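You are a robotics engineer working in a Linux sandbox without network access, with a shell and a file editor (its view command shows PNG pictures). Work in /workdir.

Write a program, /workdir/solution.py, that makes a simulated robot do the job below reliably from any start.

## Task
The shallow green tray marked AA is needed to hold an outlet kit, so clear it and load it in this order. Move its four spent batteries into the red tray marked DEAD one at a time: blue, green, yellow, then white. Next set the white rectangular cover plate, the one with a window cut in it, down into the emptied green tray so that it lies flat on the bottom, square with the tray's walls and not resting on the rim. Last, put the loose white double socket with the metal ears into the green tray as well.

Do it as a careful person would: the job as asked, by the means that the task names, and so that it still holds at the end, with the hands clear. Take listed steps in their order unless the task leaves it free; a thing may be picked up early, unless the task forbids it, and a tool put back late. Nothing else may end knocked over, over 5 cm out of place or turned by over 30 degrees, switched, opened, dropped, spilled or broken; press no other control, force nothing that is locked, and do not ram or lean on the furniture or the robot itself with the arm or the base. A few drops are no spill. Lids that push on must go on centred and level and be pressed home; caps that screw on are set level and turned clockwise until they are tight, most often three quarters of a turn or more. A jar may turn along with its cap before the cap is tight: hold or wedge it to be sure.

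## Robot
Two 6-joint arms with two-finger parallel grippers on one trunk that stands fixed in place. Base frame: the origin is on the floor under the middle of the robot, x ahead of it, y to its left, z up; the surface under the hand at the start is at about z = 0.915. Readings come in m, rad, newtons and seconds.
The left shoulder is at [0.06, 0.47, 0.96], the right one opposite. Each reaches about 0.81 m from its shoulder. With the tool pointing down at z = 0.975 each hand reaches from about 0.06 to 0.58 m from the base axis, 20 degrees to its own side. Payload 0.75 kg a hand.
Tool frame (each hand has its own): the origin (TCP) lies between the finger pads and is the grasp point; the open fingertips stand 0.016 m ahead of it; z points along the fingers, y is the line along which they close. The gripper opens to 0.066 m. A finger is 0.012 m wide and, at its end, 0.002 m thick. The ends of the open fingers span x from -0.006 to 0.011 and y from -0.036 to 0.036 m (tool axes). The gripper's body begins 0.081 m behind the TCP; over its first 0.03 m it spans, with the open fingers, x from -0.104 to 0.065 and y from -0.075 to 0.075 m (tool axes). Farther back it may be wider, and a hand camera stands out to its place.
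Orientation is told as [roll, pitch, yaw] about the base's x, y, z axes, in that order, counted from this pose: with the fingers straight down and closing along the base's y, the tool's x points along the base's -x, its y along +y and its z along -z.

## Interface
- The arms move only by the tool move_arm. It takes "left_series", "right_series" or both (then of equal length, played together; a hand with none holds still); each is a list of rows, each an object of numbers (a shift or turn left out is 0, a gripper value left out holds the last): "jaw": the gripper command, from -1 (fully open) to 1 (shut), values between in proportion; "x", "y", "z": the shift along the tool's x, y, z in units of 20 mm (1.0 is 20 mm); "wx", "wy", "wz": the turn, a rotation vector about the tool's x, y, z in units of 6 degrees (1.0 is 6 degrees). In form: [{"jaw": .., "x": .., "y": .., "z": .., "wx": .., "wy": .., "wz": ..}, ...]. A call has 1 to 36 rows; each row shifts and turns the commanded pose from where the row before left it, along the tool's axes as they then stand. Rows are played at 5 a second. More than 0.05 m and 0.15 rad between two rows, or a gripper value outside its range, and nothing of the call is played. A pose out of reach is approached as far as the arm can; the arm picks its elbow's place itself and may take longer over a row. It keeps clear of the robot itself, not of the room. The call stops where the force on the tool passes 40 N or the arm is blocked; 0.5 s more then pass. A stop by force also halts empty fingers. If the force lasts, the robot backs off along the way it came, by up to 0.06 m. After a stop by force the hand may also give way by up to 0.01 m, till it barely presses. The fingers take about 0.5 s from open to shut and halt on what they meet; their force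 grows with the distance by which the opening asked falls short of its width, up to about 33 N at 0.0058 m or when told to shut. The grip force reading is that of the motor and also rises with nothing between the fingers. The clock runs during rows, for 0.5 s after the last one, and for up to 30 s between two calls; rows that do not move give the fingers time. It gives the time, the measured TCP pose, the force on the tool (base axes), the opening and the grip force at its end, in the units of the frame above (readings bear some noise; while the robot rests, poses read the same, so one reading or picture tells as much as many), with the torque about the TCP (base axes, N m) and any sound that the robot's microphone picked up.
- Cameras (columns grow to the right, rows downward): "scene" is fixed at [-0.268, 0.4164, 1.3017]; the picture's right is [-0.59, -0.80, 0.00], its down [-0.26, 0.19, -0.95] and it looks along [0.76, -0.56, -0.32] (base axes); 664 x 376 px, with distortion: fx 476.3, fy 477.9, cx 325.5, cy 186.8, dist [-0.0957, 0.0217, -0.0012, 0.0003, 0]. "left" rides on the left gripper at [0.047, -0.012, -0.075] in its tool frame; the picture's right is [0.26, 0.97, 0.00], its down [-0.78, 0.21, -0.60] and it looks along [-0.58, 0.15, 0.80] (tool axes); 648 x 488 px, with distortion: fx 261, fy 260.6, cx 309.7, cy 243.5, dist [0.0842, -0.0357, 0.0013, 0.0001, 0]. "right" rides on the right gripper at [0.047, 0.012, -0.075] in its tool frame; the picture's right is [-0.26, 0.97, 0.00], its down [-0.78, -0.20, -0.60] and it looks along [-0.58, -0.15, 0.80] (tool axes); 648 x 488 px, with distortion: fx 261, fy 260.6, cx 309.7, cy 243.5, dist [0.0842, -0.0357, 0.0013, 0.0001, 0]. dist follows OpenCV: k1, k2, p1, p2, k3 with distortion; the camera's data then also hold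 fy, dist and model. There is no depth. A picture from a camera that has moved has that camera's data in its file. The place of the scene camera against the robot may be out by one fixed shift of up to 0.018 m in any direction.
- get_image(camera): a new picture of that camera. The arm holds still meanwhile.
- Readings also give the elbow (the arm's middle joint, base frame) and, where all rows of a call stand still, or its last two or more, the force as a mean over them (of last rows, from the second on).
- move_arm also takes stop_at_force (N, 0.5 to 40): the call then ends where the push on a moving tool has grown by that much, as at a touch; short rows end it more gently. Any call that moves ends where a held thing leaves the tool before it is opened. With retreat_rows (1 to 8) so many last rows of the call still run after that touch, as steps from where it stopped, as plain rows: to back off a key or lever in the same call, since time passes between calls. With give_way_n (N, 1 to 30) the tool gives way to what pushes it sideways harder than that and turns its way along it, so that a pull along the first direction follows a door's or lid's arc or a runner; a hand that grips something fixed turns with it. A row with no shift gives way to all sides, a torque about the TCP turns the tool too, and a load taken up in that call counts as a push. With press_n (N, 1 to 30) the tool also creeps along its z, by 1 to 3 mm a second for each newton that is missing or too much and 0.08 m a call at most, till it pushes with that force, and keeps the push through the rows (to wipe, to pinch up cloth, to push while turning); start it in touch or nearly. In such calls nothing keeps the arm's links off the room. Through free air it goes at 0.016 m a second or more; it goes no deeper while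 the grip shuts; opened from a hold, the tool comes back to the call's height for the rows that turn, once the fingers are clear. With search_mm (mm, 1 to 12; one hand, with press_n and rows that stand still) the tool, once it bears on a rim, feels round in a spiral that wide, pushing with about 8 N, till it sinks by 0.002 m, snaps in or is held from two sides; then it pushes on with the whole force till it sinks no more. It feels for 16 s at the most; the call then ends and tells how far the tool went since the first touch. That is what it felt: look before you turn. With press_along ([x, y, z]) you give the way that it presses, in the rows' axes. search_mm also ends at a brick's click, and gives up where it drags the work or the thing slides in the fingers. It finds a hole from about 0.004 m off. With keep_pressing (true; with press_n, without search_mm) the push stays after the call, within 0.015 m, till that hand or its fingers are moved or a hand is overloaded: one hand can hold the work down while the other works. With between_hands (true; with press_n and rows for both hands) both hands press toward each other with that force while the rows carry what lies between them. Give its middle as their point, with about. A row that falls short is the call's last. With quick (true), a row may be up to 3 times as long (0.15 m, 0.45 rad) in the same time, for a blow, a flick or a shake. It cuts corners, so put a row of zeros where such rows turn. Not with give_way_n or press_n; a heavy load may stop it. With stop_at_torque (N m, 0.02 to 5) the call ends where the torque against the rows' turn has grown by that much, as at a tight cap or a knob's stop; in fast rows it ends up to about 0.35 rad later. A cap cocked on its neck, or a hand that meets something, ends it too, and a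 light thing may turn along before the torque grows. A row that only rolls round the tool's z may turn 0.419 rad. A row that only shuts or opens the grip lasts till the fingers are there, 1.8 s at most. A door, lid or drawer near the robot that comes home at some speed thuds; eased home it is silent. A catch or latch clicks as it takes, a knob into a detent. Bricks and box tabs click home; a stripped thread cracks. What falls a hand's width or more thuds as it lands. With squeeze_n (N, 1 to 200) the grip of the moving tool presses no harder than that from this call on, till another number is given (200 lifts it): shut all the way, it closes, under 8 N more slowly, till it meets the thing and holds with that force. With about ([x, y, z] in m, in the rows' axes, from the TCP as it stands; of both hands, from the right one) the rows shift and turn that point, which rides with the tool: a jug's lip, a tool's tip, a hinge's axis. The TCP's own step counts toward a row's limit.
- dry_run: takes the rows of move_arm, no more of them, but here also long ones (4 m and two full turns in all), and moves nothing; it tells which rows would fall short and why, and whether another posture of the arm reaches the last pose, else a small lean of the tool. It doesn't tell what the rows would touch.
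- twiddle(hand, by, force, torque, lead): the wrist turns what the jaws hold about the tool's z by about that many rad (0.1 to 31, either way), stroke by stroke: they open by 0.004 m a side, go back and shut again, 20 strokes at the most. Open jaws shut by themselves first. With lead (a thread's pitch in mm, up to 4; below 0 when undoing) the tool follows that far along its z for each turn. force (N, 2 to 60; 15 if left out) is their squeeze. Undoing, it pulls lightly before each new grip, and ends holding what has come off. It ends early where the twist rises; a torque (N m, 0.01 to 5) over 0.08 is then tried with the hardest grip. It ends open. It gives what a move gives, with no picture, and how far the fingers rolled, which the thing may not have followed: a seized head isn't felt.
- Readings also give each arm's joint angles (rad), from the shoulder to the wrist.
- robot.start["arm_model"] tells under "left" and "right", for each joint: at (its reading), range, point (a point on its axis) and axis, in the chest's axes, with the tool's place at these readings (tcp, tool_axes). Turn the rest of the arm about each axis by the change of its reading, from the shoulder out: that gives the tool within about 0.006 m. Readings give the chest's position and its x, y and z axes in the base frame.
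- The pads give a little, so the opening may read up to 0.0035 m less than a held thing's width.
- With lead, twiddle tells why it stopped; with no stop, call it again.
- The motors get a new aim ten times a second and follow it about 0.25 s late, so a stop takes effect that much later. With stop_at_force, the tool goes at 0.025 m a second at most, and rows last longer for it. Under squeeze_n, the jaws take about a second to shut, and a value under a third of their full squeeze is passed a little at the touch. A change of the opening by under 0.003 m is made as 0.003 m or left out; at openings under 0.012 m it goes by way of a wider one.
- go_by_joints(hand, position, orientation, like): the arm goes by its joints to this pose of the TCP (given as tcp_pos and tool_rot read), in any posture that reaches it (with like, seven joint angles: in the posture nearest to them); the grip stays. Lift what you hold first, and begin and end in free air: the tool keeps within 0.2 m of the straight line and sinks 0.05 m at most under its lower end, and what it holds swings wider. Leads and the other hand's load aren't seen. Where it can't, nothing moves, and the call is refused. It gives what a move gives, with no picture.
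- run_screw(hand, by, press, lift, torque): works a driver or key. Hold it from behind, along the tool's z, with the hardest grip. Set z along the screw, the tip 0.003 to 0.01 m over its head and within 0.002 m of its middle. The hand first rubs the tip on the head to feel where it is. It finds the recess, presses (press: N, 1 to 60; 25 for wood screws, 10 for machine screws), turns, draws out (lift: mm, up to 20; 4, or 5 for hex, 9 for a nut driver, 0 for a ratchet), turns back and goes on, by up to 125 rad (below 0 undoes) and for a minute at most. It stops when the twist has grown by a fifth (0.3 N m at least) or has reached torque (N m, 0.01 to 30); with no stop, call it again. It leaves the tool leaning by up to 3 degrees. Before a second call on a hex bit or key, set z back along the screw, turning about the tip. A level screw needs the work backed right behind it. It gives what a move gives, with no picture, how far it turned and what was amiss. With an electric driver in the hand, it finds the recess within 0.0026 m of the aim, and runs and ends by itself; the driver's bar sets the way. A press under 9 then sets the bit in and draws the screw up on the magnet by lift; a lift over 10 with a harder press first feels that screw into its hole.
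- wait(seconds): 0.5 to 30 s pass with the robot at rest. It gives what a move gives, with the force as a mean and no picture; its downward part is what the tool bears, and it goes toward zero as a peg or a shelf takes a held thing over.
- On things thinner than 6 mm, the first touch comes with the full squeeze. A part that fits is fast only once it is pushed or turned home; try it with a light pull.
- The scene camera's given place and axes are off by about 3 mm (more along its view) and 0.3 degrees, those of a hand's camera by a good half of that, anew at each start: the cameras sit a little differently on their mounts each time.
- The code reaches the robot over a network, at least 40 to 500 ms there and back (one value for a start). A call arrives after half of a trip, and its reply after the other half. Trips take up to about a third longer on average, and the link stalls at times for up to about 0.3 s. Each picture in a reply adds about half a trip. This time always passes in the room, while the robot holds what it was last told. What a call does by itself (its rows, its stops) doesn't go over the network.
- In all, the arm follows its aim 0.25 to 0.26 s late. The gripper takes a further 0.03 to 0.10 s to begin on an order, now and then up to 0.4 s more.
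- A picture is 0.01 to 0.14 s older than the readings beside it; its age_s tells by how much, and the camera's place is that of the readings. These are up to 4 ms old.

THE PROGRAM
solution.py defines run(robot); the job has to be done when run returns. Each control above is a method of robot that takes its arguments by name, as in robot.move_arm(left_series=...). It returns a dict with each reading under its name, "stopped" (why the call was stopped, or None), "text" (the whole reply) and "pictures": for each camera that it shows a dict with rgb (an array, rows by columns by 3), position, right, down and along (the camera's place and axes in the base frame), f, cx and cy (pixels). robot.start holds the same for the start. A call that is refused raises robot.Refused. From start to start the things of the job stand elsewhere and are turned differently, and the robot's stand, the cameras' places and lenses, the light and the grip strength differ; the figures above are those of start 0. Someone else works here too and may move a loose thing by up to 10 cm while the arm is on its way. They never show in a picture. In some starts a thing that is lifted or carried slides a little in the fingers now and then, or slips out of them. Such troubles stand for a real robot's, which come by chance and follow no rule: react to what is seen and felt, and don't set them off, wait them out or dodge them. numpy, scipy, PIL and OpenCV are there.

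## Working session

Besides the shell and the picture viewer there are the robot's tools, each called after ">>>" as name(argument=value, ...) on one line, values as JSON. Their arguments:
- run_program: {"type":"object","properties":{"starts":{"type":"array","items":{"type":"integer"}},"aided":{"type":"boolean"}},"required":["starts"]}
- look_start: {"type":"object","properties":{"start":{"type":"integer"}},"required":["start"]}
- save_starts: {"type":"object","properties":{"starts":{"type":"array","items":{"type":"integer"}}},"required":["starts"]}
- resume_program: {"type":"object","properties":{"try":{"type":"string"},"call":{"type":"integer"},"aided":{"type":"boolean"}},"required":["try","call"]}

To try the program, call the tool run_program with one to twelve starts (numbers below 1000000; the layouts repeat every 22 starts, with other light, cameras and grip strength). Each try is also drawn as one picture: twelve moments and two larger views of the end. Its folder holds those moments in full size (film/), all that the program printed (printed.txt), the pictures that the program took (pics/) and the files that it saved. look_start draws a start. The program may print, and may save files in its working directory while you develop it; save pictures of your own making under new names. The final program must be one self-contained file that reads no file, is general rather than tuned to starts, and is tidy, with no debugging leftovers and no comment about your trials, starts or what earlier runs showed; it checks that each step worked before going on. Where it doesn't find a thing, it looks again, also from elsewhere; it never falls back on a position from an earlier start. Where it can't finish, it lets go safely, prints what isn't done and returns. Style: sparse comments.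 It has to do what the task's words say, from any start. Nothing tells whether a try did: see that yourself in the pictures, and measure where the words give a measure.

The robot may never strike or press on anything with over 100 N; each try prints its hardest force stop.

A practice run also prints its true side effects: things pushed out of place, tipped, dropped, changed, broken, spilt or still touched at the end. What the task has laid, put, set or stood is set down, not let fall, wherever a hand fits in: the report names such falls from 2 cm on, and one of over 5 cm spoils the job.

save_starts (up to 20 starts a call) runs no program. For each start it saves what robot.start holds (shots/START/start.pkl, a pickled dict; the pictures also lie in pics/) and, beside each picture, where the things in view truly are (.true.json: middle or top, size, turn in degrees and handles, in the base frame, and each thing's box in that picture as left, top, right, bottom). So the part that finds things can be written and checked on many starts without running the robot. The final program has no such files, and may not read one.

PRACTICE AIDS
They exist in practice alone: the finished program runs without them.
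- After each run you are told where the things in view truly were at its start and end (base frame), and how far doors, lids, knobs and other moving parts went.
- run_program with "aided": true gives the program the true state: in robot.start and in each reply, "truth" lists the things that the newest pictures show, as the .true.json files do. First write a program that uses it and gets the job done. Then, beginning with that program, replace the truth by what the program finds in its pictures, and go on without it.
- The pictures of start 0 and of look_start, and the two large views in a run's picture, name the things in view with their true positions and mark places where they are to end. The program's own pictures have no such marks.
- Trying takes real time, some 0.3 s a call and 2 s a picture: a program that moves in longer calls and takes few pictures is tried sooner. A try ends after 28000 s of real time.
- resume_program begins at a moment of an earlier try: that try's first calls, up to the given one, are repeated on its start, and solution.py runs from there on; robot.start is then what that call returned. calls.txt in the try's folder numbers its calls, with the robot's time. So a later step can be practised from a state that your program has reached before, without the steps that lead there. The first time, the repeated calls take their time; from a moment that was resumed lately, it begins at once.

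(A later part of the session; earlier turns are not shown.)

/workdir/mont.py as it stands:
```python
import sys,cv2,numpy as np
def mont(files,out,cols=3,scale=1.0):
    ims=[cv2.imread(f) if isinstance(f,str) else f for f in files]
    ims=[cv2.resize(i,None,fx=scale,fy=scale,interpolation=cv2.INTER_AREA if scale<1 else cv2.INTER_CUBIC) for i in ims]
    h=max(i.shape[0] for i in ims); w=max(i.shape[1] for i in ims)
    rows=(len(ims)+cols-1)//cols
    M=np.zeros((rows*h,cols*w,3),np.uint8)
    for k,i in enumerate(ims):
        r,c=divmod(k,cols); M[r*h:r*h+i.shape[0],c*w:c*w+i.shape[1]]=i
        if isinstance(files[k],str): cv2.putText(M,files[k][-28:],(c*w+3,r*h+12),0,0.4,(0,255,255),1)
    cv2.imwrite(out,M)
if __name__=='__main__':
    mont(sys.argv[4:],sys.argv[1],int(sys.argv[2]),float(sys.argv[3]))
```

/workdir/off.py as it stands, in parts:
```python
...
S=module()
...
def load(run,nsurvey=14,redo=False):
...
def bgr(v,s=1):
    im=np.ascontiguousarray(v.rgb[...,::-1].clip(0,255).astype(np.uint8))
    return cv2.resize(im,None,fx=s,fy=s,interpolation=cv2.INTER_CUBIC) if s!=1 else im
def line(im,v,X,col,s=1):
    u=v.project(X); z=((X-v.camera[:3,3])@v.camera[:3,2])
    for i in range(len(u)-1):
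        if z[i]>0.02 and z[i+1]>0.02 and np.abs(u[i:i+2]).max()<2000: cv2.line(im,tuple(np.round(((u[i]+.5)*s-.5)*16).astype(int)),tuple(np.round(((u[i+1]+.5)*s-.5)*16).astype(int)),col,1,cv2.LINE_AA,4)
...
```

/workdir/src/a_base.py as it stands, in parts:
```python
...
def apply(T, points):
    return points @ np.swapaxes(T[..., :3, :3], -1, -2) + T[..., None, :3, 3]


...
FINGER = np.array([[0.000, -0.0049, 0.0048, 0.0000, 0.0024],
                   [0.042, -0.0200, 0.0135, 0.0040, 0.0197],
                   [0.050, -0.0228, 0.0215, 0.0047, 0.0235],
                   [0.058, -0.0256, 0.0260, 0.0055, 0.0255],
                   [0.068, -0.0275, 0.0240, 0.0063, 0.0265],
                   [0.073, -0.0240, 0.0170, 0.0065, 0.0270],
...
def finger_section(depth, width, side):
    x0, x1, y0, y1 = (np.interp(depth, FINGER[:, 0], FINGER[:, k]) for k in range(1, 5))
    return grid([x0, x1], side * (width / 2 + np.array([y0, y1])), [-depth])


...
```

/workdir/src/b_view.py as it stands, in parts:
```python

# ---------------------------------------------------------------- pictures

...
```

```bash
cd /workdir && cat > o.sh <<'E'
#!/bin/sh
# o.sh run from to
sed 's/np.float64//g; s/array//g; s/[()]//g; s/  */ /g' runs/$1/out.txt | awk -F'[][]' -v a=${2:-0} -v b=${3:-99999} '{n=$(NF-1)} n+0>=a && n+0<=b'
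E
chmod +x o.sh; ./o.sh 009_start5 0 56; ./o.sh 009_start5 190 216;  ./o.sh 009_start5 235 260
cat > pic.py <<'E'
from off import *
ims=[];D={}
for a in sys.argv[2:]:
    if '_' in a: log=pickle.load(open(f'runs/{a}/log.pkl','rb')); continue
    p=list(log[int(a)][2]['pictures'].values())[0]; im=np.ascontiguousarray(np.asarray(p['rgb'])[...,::-1]); cv2.putText(im,a,(5,480),0,.9,(0,255,255),2); ims.append(im)
mont(ims,'v/a.png',min(len(ims),3),float(sys.argv[1]))
E
```

```text
#calibration 0.17354340453460065 [31]
#view left [2.6, 5.0] [0.454 0.13 1.008] [31]
#find green tray 1.0, 1.0, [0.4655, 0.1201, 0.926 ], 84.9, 0.0 [33]
#find blue battery 1.0, 1.0, [0.4624, 0.0799, 0.926 ], 174.9, 0.0 [33]
#find green battery 1.0, 0.95, [0.465 , 0.1081, 0.926 ], 175.0, 0.0 [33]
#find yellow battery 1.0, 1.0, [0.4678, 0.1359, 0.926 ], 174.7, 0.0 [33]
#find white battery 1.0, 0.98, [0.4701, 0.164 , 0.926 ], 174.9, 0.0 [33]
#pick blue battery left 3.0 w 0.014 0.0203 lean 10 [[-0.8 0.3 0.02 0.34 -0.68 0.11]] [33]
#follow blue battery 1.0 0.96 [0.8 0.4 0. ] [36]
#near [-0.8 0.4 -1.9] [40]
#lower 0 [-0.3 0.2 0.3] [-0. 0. 0.1] [41]
#closed 0.0125 [ 0.6 0.2 -0.3] [42]
#view left [8.0] [0.389 0.289 0.99 ] [42]
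#held 0.61 0.96 [-0.7 -0.5 -0.3] [ 0.1 -0.4 -0.3] [45]
#find red tray 0.85, 1.0, [0.4061, 0.3879, 0.935 ], 63.8, 0.0 [45]
#place red tray [0.4074 0.4121 0.9255] 154.7 lean 13 [45]
#held 0.6 0.94 [ 0.5 -0.1 0.9] [ 0.1 -0.3 0.7] [47]
#follow red tray 0.64 0.76 [-0.7 -1.7 0. ] [47]
#near [ 0.5 -0.4 -0.4] [49]
#lower 1.0 [0.9 0.2 1.8] [ 0.2 -0.5 -0.1] [50]
#lower 2.8 [1. 0.2 1.8] [-0. -0.8 -0.4] [51]
#lower 4.7 [1.3 0.1 1.9] [-0. -1.1 -0.3] [52]
#view left [2.1, 9.2] [0.417 0.367 1.032] [54]
#follow cover plate 0.87 1.0 [-0. 0.5 0. ] [190]
#near [ 0.2 -0.8 -1.5] [192]
#lower 2.0 [-0.4 -1.1 -1. ] [ 0. -0. -0.] [193]
#closed 0.0174 [-3.4 2.3 -1. ] [194]
#place None [ 0.3663 -0.0232 0.9175] 90.2 lean 5 [194]
#held 0.58 1.0 [0.1 0.5 0. ] [-0.3 0.1 -0.1] [198]
#near [-0.3 -1.5 -0.8] [199]
#lower 1.0 [-1.5 -1.6 -0.1] [-0.1 0.1 -0.2] [202]
#view right [3.9, 2.1] [ 0.384 -0.007 0.998] [204]
#find cover plate 1.0, 1.0, [ 0.3642, -0.0244, 0.9175], 90.1, 0.0 [207]
#pick cover plate left 2.7 w 0.0185 0.0364 lean 9 [[-0.19 0.72 0.2 -0.02 0.98 0.14]] [207]
#follow cover plate 0.87 1.0 [0.1 2. 0. ] [211]
#near [0.2 0.2 2. ] [213]
#lower 2.0 [ 0.7 -0.6 0.4] [-0.1 -0.1 0.1] [214]
#closed 0.0174 [ 0.6 -1. 0.4] [215]
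#view left [11.8] [0.513 0.163 1.011] [215]
#held 0.62 0.0 [ 0.3 0.3 -3.6] [ 1.3 -2. -0.1] [235]
#find green tray None [235]
Trying again: the green tray is nowhere to be seen. [235]
#view left [11.3] [0.458 0.076 0.955] [235]
#held 0.61 0.0 [ 0.2 0.7 -1.5] [ 2.3 0. -0.3] [239]
#find green tray None [239]
#view left [11.3] [0.427 0.048 0.96 ] [239]
#held 0.62 0.0 [ 0.4 0.5 -3.3] [ 1.3 -2.2 -0.2] [241]
#find green tray None [241]
#view left [10.4] [0.427 0.13 0.955] [241]
STOPPED stopped in row 7 left hand: the held thing left the tool; the comman [242]
Trying again: the cover plate is not in the fingers. [242]
#view left [2.5, 5.1] [0.462 0.131 0.988] [242]
#find green tray 0.94, 0.76, [0.466 , 0.1262, 0.926 ], 84.9, 0.0 [246]
#find cover plate 0.94, 0.9, [0.4576, 0.1017, 0.9404], 97.3, 0.8 [246]
#pick cover plate left 2.9 w 0.0185 0.0365 lean 4 [[-0.99 0.78 0.11 0.08 1. 0.41]] [246]
#follow cover plate 0.87 1.0 [-0.2 0.1 0. ] [249]
#near [ 1.4 -0.3 3.9] [252]
#lower 2.0 [-0.2 -0.1 -0.3] [-0.1 0. 0.2] [254]
#closed 0.0174 [-0.8 -0. -2.4] [255]
#view left [11.5] [0.42 0.103 0.961] [255]
#held 0.58 0.93 [-0.3 -0.2 0. ] [-0.3 0.5 0.6] [258]
#find green tray None [258]
#view left [11.1] [0.433 0.05 0.958] [258]
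#held 0.58 1.0 [-0. 0. -0.1] [-0.1 0. 0. ] [260]
#find green tray None [260]
#view left [10.1] [0.43 0.132 0.955] [260]
```

```bash
cd /workdir && ./o.sh 009_start5 60 80 | grep -v near; ./o.sh 009_start5 216 222; python3 pic.py .8 009_start0 147 154 145 009_start5 $(./o.sh 009_start5 60 230 | grep 'tray None' | sed 's/.*\[//; s/\]//' | sed -n '1p;3p') 218 239 241 246
```

```text
#follow green battery 1.0 0.95 [ 0.9 -0.6 0. ] [62]
#lower 0 [-0.4 -0.8 0. ] [-0.2 -0.1 -0.1] [67]
#closed 0.0125 [-0.8 -1.4 -0.1] [68]
#view left [8.8] [0.443 0.372 0.975] [68]
#held 0.59 0.92 [-0.9 -0.7 -0.5] [ 0.1 -0.2 -0.2] [71]
#find red tray None [71]
#find blue battery 1.0, 1.0, [0.4095, 0.4149, 0.926 ], 154.2, 0.0 [71]
#view left [8.4] [0.381 0.337 0.975] [71]
#held 0.6 0.92 [ 0.3 0.2 -0.5] [ 0.1 0.2 -0.8] [73]
#find red tray None [73]
#view left [8.4] [0.349 0.476 0.959] [73]
#held 0.6 0.92 [-0.2 -0.3 -0.2] [ 0. -0.5 0.7] [77]
#find red tray None [77]
#find blue battery 0.65, 0.92, [0.4103, 0.4144, 0.926 ], 154.5, 0.0 [77]
#view left [8.0] [0.479 0.336 0.957] [77]
#held 0.61 0.98 [-0.3 -0.1 0.1] [-0.9 0.3 0.3] [218]
#find green tray None [218]
#view left [11.2] [0.385 0.034 0.957] [218]
#held 0.6 0.97 [ 0. -0.1 0. ] [ 0.4 -0.2 0.1] [221]
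#find green tray None [221]
#view left [10.4] [0.427 0.131 0.956] [221]
```

View /workdir/v/a.png

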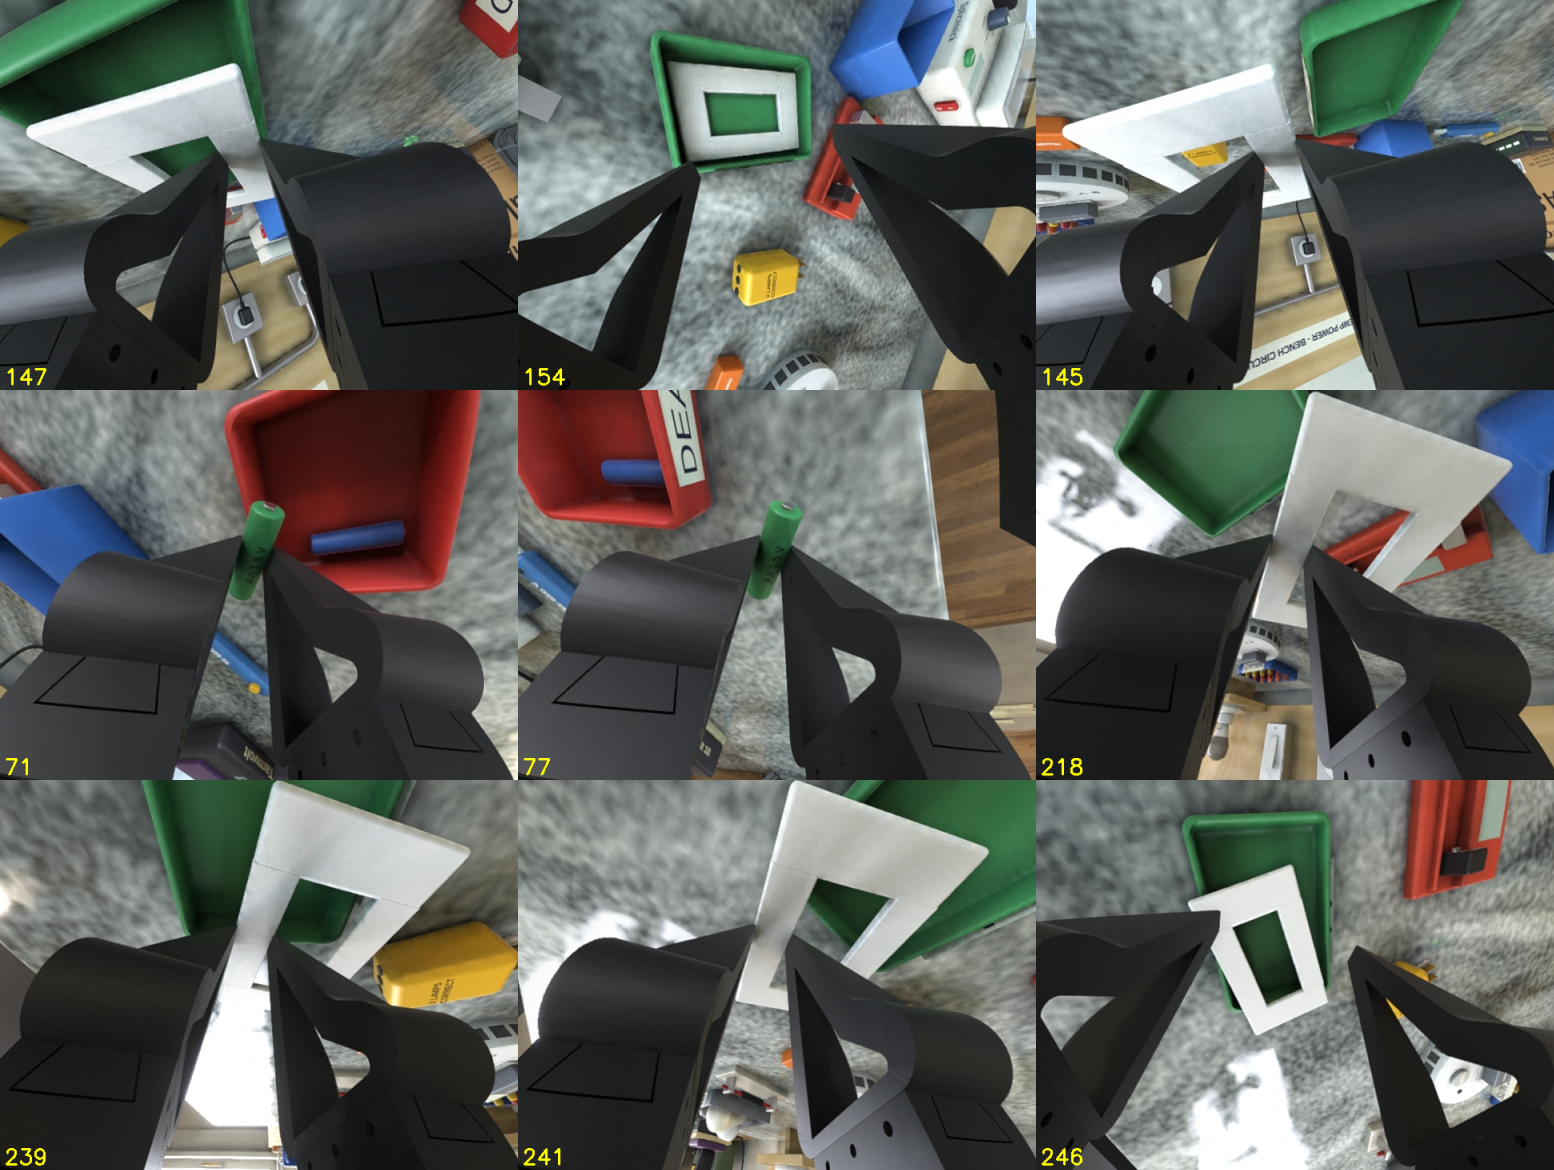

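```bash
cd /workdir && ./o.sh 009_start5 216 430 | grep held | awk 'NR<12 || NR%8==0'; cat > t14.py <<'E'
from off import *
ims=[]
for r,calls in (('009_start0',(37,45,154,135)),('009_start5',(71,246))):
    arms,views,log=load(r)
    for c in calls:
        v=[v for v in views if v.call==c][0]
        im=(255*(bgr(v)/255)**.6).astype(np.uint8); im[cv2.Canny(v.clear*255,10,100)>0]=(0,255,255)
        for k,d in enumerate(S.FINGER[:,0]):
            for side in (1,-1):
                P=S.finger_section(d,v.width,side)[[0,1,3,2,0]]
                P=np.concatenate([np.linspace(P[i],P[i+1],8) for i in range(4)])
                line(im,v,S.apply(v.hand,P),[(0,0,255),(0,255,0),(255,0,0),(255,0,255),(255,255,0),(0,128,255),(255,255,255)][k])
        ims.append(im)
mont(ims,'v/a.png',3,.9)
E
python3 t14.py
```

```text
#held 0.61 0.98 [-0.3 -0.1 0.1] [-0.9 0.3 0.3] [218]
#held 0.6 0.97 [ 0. -0.1 0. ] [ 0.4 -0.2 0.1] [221]
#held 0.61 0.97 [ 0. -0.1 -0. ] [ 0.4 -0.3 -0. ] [223]
#held 0.6 0.86 [0. 0.3 0.3] [-0.3 0.4 -0.1] [225]
#held 0.6 0.99 [-0. -0.4 -0.2] [ 0.3 -0.3 0.3] [227]
#held 0.6 0.0 [0. 0.2 0.1] [-0.3 0.2 -0.1] [230]
#held 0.62 0.0 [ 0.4 0.4 -3.4] [ 1.4 -2.2 -0.1] [233]
#held 0.62 0.0 [ 0.3 0.3 -3.6] [ 1.3 -2. -0.1] [235]
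#held 0.61 0.0 [ 0.2 0.7 -1.5] [ 2.3 0. -0.3] [239]
#held 0.62 0.0 [ 0.4 0.5 -3.3] [ 1.3 -2.2 -0.2] [241]
STOPPED stopped in row 7 left hand: the held thing left the tool; the comman [242]
#held 0.58 0.0 [-0.1 -0.1 -0.2] [ 0. 0.1 -0. ] [268]
#held 0.59 0.0 [ 0.1 0.1 -2.3] [ 0.7 -2.3 -0. ] [288]
#held 0.59 0.0 [-0.1 0.1 -0.1] [-0. 0.2 -0. ] [312]
#held 0.54 0.0 [-0. 0.3 -0.3] [ 0.3 -0.3 -0.6] [332]
#held 0.53 0.85 [-0. -0.2 0. ] [-0.1 -0.2 0.3] [351]
#held 0.53 0.0 [ 0.1 -0.2 -0.6] [ 0.2 -2.3 0.3] [373]
#held 0.53 0.0 [0. 0.4 0.2] [-0.1 0.3 -0.6] [397]
#held 0.53 0.0 [ 0.1 0.3 -0.1] [-0.1 -0.2 -0.3] [419]
cal 0.2539974613862948
cal 0.17354340453460065
```

View /workdir/v/a.png

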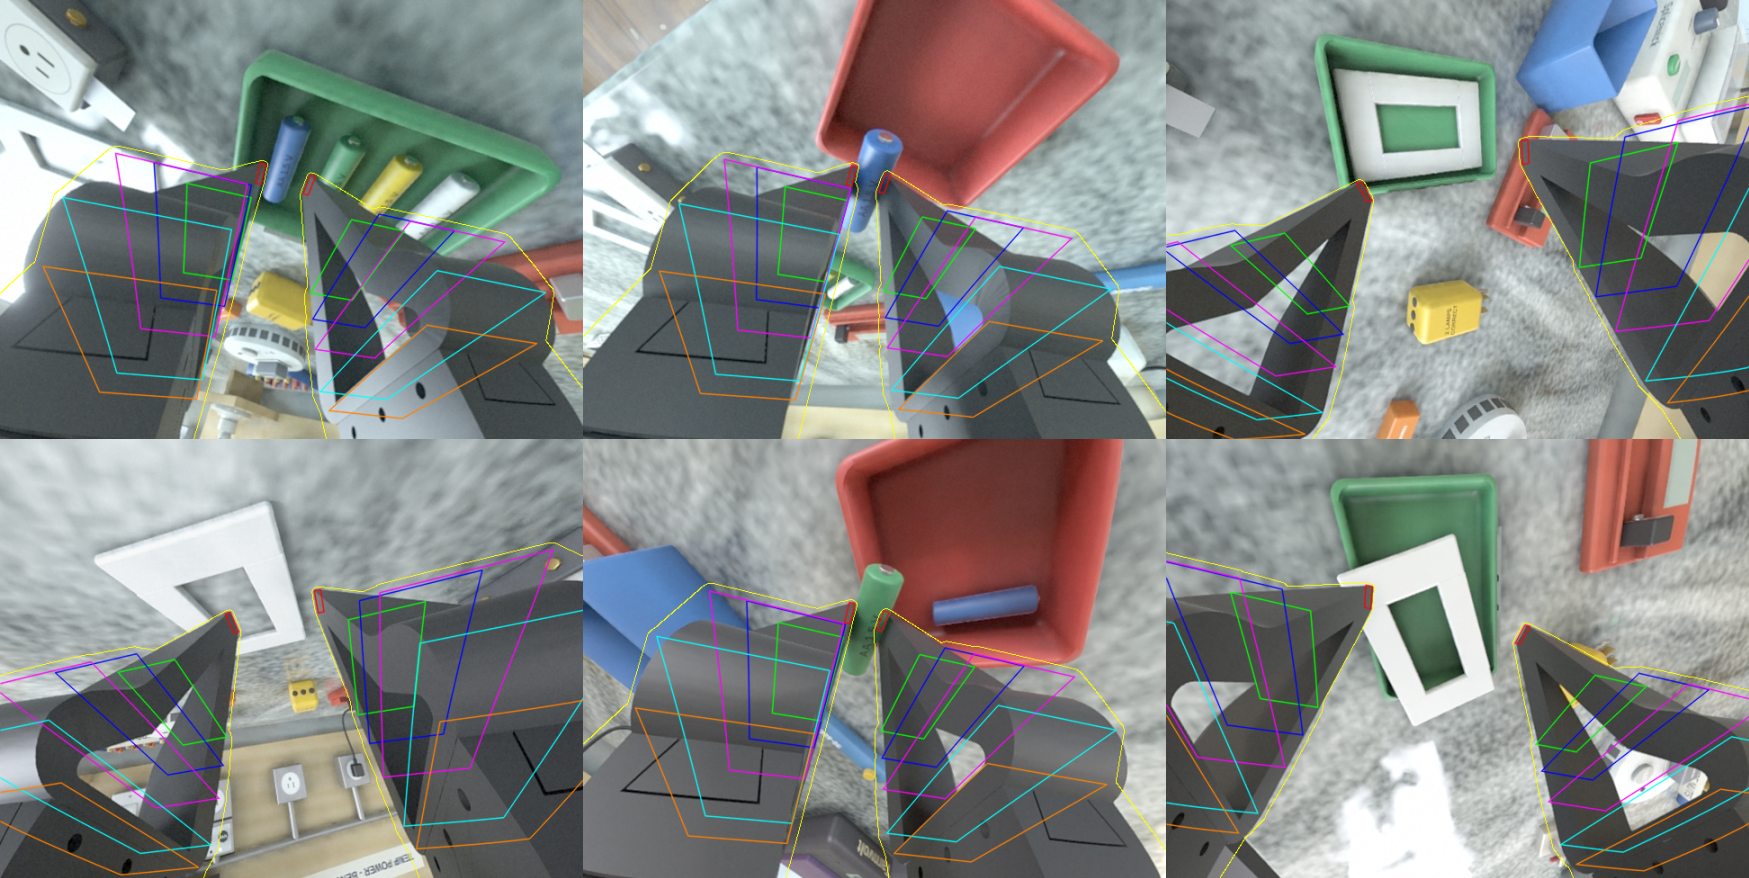

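```bash
cd /workdir && ls && wc -l src/*.py devlog.py && cat src/a_base.py
```

```text
__pycache__
build.sh
dev.py
devlog.py
exp1.py
lay.py
mont.py
o.sh
off.py
pic.py
pics
probe2_head.py
probe_head.py
runs
shots
slam.py
solution.py
src
start0
t1.py
t10.py
t11.py
t12.py
t13.py
t14.py
t2.py
t3.py
t4.py
t5.py
t6.py
t7.py
t8.py
t9.py
v
  323 src/a_base.py
  245 src/b_view.py
  228 src/c_things.py
  121 src/d_scene.py
  180 src/e_plan.py
  256 src/f_job.py
   30 devlog.py
 1383 total
"""Clears the green tray of its batteries, then loads it with the cover plate and the socket."""
import collections
import copy
import itertools

import cv2
import numpy as np
from scipy import ndimage
from scipy.optimize import least_squares
from scipy.spatial.transform import Rotation

BENCH = 0.915
UP = np.array([0.0, 0.0, 1.0])
DOWN = np.diag([-1.0, 1.0, -1.0])
TIP = np.array([0.004, 0.0, 0.0155])  # hand poses are those of this point, between the fingers' ends
OPEN = 0.066
REACH = 0.578  # shoulder to wrist
IMPOSSIBLE = 40  # a cost


class Setback(Exception):
    """A step did not work out; the job looks again and retries."""


# ---------------------------------------------------------------- geometry

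def pose(position=(0, 0, 0), rotation=np.eye(3)):
    position, rotation = np.asarray(position, float), np.asarray(rotation, float)
    T = np.zeros(np.broadcast_shapes(position.shape[:-1], rotation.shape[:-2]) + (4, 4))
    T[..., :3, :3], T[..., :3, 3], T[..., 3, 3] = rotation, position, 1
    return T


def turn(axis, angle):
    angle = np.asarray(angle, float)
    i, j = {'x': (1, 2), 'y': (2, 0), 'z': (0, 1)}[axis]
    R = np.zeros(angle.shape + (3, 3)) + np.eye(3)
    R[..., i, i] = R[..., j, j] = np.cos(angle)
    R[..., j, i], R[..., i, j] = np.sin(angle), -np.sin(angle)
    return R


def from_rotvec(v):
    return Rotation.from_rotvec(v).as_matrix()


def to_rotvec(R):
    return Rotation.from_matrix(R).as_rotvec()


def inv(T):
    return np.linalg.inv(T)


def apply(T, points):
    return points @ np.swapaxes(T[..., :3, :3], -1, -2) + T[..., None, :3, 3]


def shifted(T, by):
    return pose(T[..., :3, 3] + by, T[..., :3, :3])


def flat_pose(x, y, z, yaw):
    return pose(np.stack(np.broadcast_arrays(x, y, z), -1), turn('z', yaw))


def heading(T):
    return np.arctan2(T[..., 1, 0], T[..., 0, 0])


def slant(T):
    return np.arccos(np.minimum(np.abs(T[..., 2, 2]), 1))


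def norm(v):
    return np.sqrt(np.einsum('...i,...i', v, v))


def unit(v):
    return v / np.maximum(norm(v), 1e-12)[..., None]


def grid(*axes):
    return np.stack(np.meshgrid(*axes, indexing='ij'), -1).reshape(-1, len(axes)).astype(float)


# ---------------------------------------------------------------- the hand's shape

# Sections of a finger: distance behind its end, x from, x to, inner y, outer y (from half the opening).
FINGER = np.array([[0.000, -0.0049, 0.0048, 0.0000, 0.0024],
                   [0.042, -0.0200, 0.0135, 0.0040, 0.0197],
                   [0.050, -0.0228, 0.0215, 0.0047, 0.0235],
                   [0.058, -0.0256, 0.0260, 0.0055, 0.0255],
                   [0.068, -0.0275, 0.0240, 0.0063, 0.0265],
                   [0.073, -0.0240, 0.0170, 0.0065, 0.0270],
                   [0.097, -0.0220, 0.0150, 0.0085, 0.0300]])


def finger_section(depth, width, side):
    x0, x1, y0, y1 = (np.interp(depth, FINGER[:, 0], FINGER[:, k]) for k in range(1, 5))
    return grid([x0, x1], side * (width / 2 + np.array([y0, y1])), [-depth])


def hand_points(width):
    """Points all over the fingers and the underside of the gripper's body, for each of the openings."""
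    depths = np.r_[0:0.02:0.003, 0.02:0.04:0.004, FINGER[1:, 0]]
    fingers = np.array([finger_section(depth, 1e-6, side) for depth in depths for side in (1, -1)])
    fingers = np.vstack([*fingers, *(fingers[:12, :2] + fingers[:12, 2:]) / 2])
    body = grid(np.linspace(-0.11, 0.065, 6), np.linspace(-0.078, 0.078, 6), [-0.088])
    parting = np.vstack([np.sign(fingers) * [0, 0.5, 0], 0 * body])
    return np.vstack([fingers, body]) + np.asarray(width)[..., None, None] * parting


def finger_outline(width):
    """Points on the fingertips' edges as the hand's camera sees them, their directions, and points within."""
    points, directions, within = [], [], []
    for side in (1, -1):
        end, back = finger_section(0, width, side), finger_section(0.03, width, side)
        for a, b in ((end[3], back[3]), (end[0], back[0]), (end[0], end[2])):
            for t in np.linspace(0.2, 0.8, 8):
                points.append(a + t * (b - a))
                directions.append(b - a)
                within.append(finger_section(0.02, width, side).mean(0))
    return np.array(points), np.array(directions), np.array(within)


# ---------------------------------------------------------------- one arm

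class Arm:
    """Kinematics and motion. Angles are: waist, shoulder, elbow, forearm roll, wrist pitch, tool roll."""

    # Calibration: joint offsets, sag of shoulder and elbow, base shift, camera shift, camera turn.
    SPREAD = np.array([.03, .015, .015, .06, .02, .05, .02, .02] + [.002] * 3 + [.0003] * 3 + [.003] * 3)

    def __init__(self, robot, name):
        self.robot, self.name = robot, name
        self.side = 1 if name == 'left' else -1
        model = robot.start['arm_model'][name]
        points = np.array(model['point'])
        self.shoulder = points[1] + np.round(robot.start['chest position'], 3)
        self.upper, self.fore = norm(points[3] - points[1]), norm(points[5] - points[3])
        self.hand = TIP + UP * norm(model['tcp'] - points[5])
        self.calibration = np.zeros(len(self.SPREAD))
        self.mount = np.eye(4)
        self.mount_shift = np.zeros(3)
        self.lag_trim = np.zeros((2, 6))
        self.command = None
        self.take(robot.start)

    def forward(self, q):
        waist = turn('z', q[..., 0])
        upper, fore = waist @ turn('y', q[..., 1]), waist @ turn('y', q[..., 1] + q[..., 2])
        R = fore @ turn('x', q[..., 3]) @ turn('y', q[..., 4]) @ turn('x', q[..., 5]) @ turn('y', np.pi / 2)
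        return pose(self.shoulder + self.upper * upper[..., 0] + self.fore * fore[..., 0] + R @ self.hand, R)

    def wrist(self, T):
        return T[..., :3, 3] - T[..., :3, :3] @ self.hand - self.shoulder

    def inverse(self, T):
        w = self.wrist(T)
        span = np.minimum(norm(w), self.upper + self.fore - 1e-6)
        waist, dip = np.arctan2(w[..., 1], w[..., 0]), -np.arctan2(w[..., 2], norm(w[..., :2]))
        rise, fall = (np.arccos(np.clip((span ** 2 + a ** 2 - b ** 2) / (2 * span * a), -1, 1))
                      for a, b in ((self.upper, self.fore), (self.fore, self.upper)))
        W = turn('y', -dip - fall) @ turn('z', -waist) @ T[..., :3, :3] @ turn('y', -np.pi / 2)
        return np.stack([waist, dip - rise, rise + fall, np.arctan2(W[..., 1, 0], -W[..., 2, 0]),
                         np.arccos(np.clip(W[..., 0, 0], -1, 1)), np.arctan2(W[..., 0, 1], W[..., 0, 2])], -1)

    def levers(self, q):
        """How far out the weight hangs from the shoulder and from the elbow."""
        T = self.forward(q)
        out = norm((self.wrist(T) + 0.06 * T[..., :3, 2])[..., :2])
        return out, out - self.upper * np.cos(q[..., 1])

    def offsets(self, q, calibration):
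        out, fore = self.levers(q)
        error = np.zeros_like(q) + calibration[:6]
        error[..., 1] += calibration[6] * (out - 0.5)
        error[..., 2] += calibration[7] * (fore - 0.3)
        return error

    def true_pose(self, q, calibration=None):
        calibration = self.calibration if calibration is None else calibration
        return shifted(self.forward(q + self.offsets(q, calibration)), calibration[8:11])

    def angles_for(self, T):
        q = self.inverse(shifted(T, -self.calibration[8:11]))
        return q - self.offsets(q - self.offsets(q, self.calibration), self.calibration)

    def camera_in_hand(self, calibration=None):
        calibration = self.calibration if calibration is None else calibration
        return pose(calibration[11:14], from_rotvec(calibration[14:17])) @ shifted(self.mount, self.mount_shift)

    @property
    def pose(self):
        return self.true_pose(self.q)

    def take(self, reply):
        R = Rotation.from_euler('xyz', reply[self.name + '_tool_rot']).as_matrix() @ DOWN
        self.read = pose(reply[self.name + '_tcp_pos'], R) @ pose(TIP)
        self.q = self.inverse(self.read)
        self.width = reply[self.name + '_grip_width']

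    def strain(self, T):
        """A cost for awkward postures."""
        q, span = self.inverse(T), norm(self.wrist(T))
        excess = np.maximum([5 * (span - REACH), 5 * (0.25 - span), 0.35 - q[..., 4], q[..., 4] - 2.08,
                             np.abs(q[..., 3]) - 1.4, np.abs(q[..., 5]) - 2.5], 0).sum(0)
        stretch = np.clip(1 + (span - REACH) / 0.025, 0, 1)
        return 0.15 * q[..., 5] ** 2 + 0.4 * stretch ** 2 + IMPOSSIBLE * (np.minimum(excess / 0.02, 1) + 4 * excess)

    def within_reach(self, T):
        """The pose, leant about the fingertips toward the shoulder as far as the arm needs."""
        axis = unit(np.cross(T[:3, 3] - self.shoulder, UP))
        lean = np.radians(np.arange(0, 70, 0.25))
        options = pose(T[:3, 3], from_rotvec(lean[:, None] * axis) @ T[:3, :3])
        fine = (norm(self.wrist(options)) < REACH + 0.003) & (self.inverse(options)[:, 4] < 2.13)
        if not fine.any():
            raise Setback('a pose is out of reach')
        return options[fine.argmax()]

    def lag(self, q, sense):
        """How far each joint's command has to lead it, against weight and friction, to move in that sense."""
        out, fore = self.levers(q)
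        weight = np.array([0, -0.053 * out, -0.018 * fore, 0, 0, 0])
        friction = np.array([0.0025, 0.008 + 0.030 * out, 0.004 + 0.019 * fore, 0.0035, 0.0055, 0.0035])
        return weight + sense * friction + np.where(sense > 0, self.lag_trim[0], np.where(
            sense < 0, self.lag_trim[1], self.lag_trim.mean(0)))

    def anchor(self):
        """Gives the arm an absolute command that holds it where it is, from which later rows can count."""
        target = self.forward(self.q + self.lag(self.q, np.zeros(6)))
        tcp = target @ pose(-TIP)
        try:
            self.take(self.robot.go_by_joints(
                hand=self.name, position=tcp[:3, 3].tolist(),
                orientation=Rotation.from_matrix(tcp[:3, :3] @ DOWN).as_euler('xyz').tolist()))
            self.command = target
        except self.robot.Refused:
            self.command = self.read

    def play(self, commands, jaw=None, **options):
        rows = []
        for before, after in zip([self.command] + commands, commands):
            step = pose(TIP) @ inv(before) @ after @ pose(-TIP)
            values = np.r_[step[:3, 3] / 0.02, to_rotvec(step[:3, :3]) / np.radians(6)]
            rows.append(dict(zip(('x', 'y', 'z', 'wx', 'wy', 'wz'), np.round(values, 6).tolist())))
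        if jaw is not None:
            rows[0]['jaw'] = float(np.clip(1 - 2 * jaw / OPEN, -1, 1))
        self.command = commands[-1]
        for first in range(0, len(rows), 36):
            reply = self.robot.move_arm(**{self.name + '_series': rows[first:first + 36]}, **options)
            self.take(reply)
            if reply['stopped']:
                self.command = None
                return reply['stopped']
        return None

    def path(self, start, goal, step):
        a, b = self.angles_for(start), self.angles_for(goal)
        count = int(np.ceil(max(norm(goal[:3, 3] - start[:3, 3]) / step, np.abs(b - a)[3:].sum() / 0.16,
                                norm(to_rotvec(start[:3, :3].T @ goal[:3, :3])) / 0.11, 1)))
        t = np.arange(1, count + 1)[:, None] / count
        poses = pose(start[:3, 3] + t * (goal - start)[:3, 3], self.true_pose(a + t * (b - a))[:, :3, :3])
        return [self.angles_for(self.within_reach(T)) for T in poses]

    def move(self, *goals, step=0.025, jaw=None):
        """Moves the fingertips in straight lines through the goals, a step to a row."""
        if self.command is None:
            self.anchor()
        angles, start = [], self.pose
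        for goal in goals:
            goal = self.within_reach(goal)
            angles += self.path(start, goal, step)
            start = goal
        aims, held, sense = [], self.q, np.zeros(6)
        for q in angles:
            moving = np.abs(q - held) > np.where((q - held) * sense > 0, 0, 0.001)
            new = np.where(moving, np.sign(q - held), sense)
            if (new != sense)[:3].any():  # the slack is taken up first, so that the joints start together
                aims.append(held + self.lag(held, np.where(new == sense, new, 0.8 * new)))
            held, sense = np.where(moving, q, held), new
            aims.append(held + self.lag(held, sense))
        commands = [self.command]
        for aim in aims:
            last, T = commands[-1], self.forward(aim)
            spin = to_rotvec(T[:3, :3] @ last[:3, :3].T)
            count = int(max(norm((T - last)[:3, 3]) / 0.045, norm(spin) / 0.145)) + 1
            commands += [pose(last[:3, 3] + t * (T - last)[:3, 3], from_rotvec(t * spin) @ last[:3, :3])
                         for t in np.arange(1, count + 1) / count]
        self.sense = sense
        return self.play(commands[1:] + commands[-1:], jaw)

    def joint_error(self, goal, spread):
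        """The joints' likeliest share in the distance to the goal; damped, since the arm is often nearly straight."""
        def twist(T):
            return np.concatenate([(T - here)[..., :3, 3] / 0.0007, to_rotvec(T[..., :3, :3] @ here[:3, :3].T) / 0.004], -1)

        here = self.pose
        J = twist(self.true_pose(self.q + 1e-5 * np.eye(6))).T / 1e-5
        return np.linalg.solve(J.T @ J + np.eye(6) / spread ** 2, J.T @ twist(goal))

    def travel(self, *goals, step=0.025, jaw=None):
        """A move that ends in free air, and so shows how much lead the joints need."""
        stopped = self.move(*goals, step=step, jaw=jaw)
        if not stopped:
            short = self.joint_error(self.within_reach(goals[-1]), 0.005)
            self.lag_trim += 0.2 * np.clip(short, -0.008, 0.008) * [self.sense > 0, self.sense < 0]
        return stopped

    def settle(self, goal, across=0.0012, height=0.002, tries=5):
        goal = self.within_reach(goal)
        for _ in range(tries):
            error = (goal - self.pose)[:3, 3]
            if norm(error[:2]) < across and abs(error[2]) < height:
                break
            self.travel(self.true_pose(self.q + self.joint_error(goal, 0.015)), step=0.006)

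    def set_jaw(self, width, **options):
        if self.command is None:
            self.anchor()
        self.play([self.command] * 3, width, **options)
```

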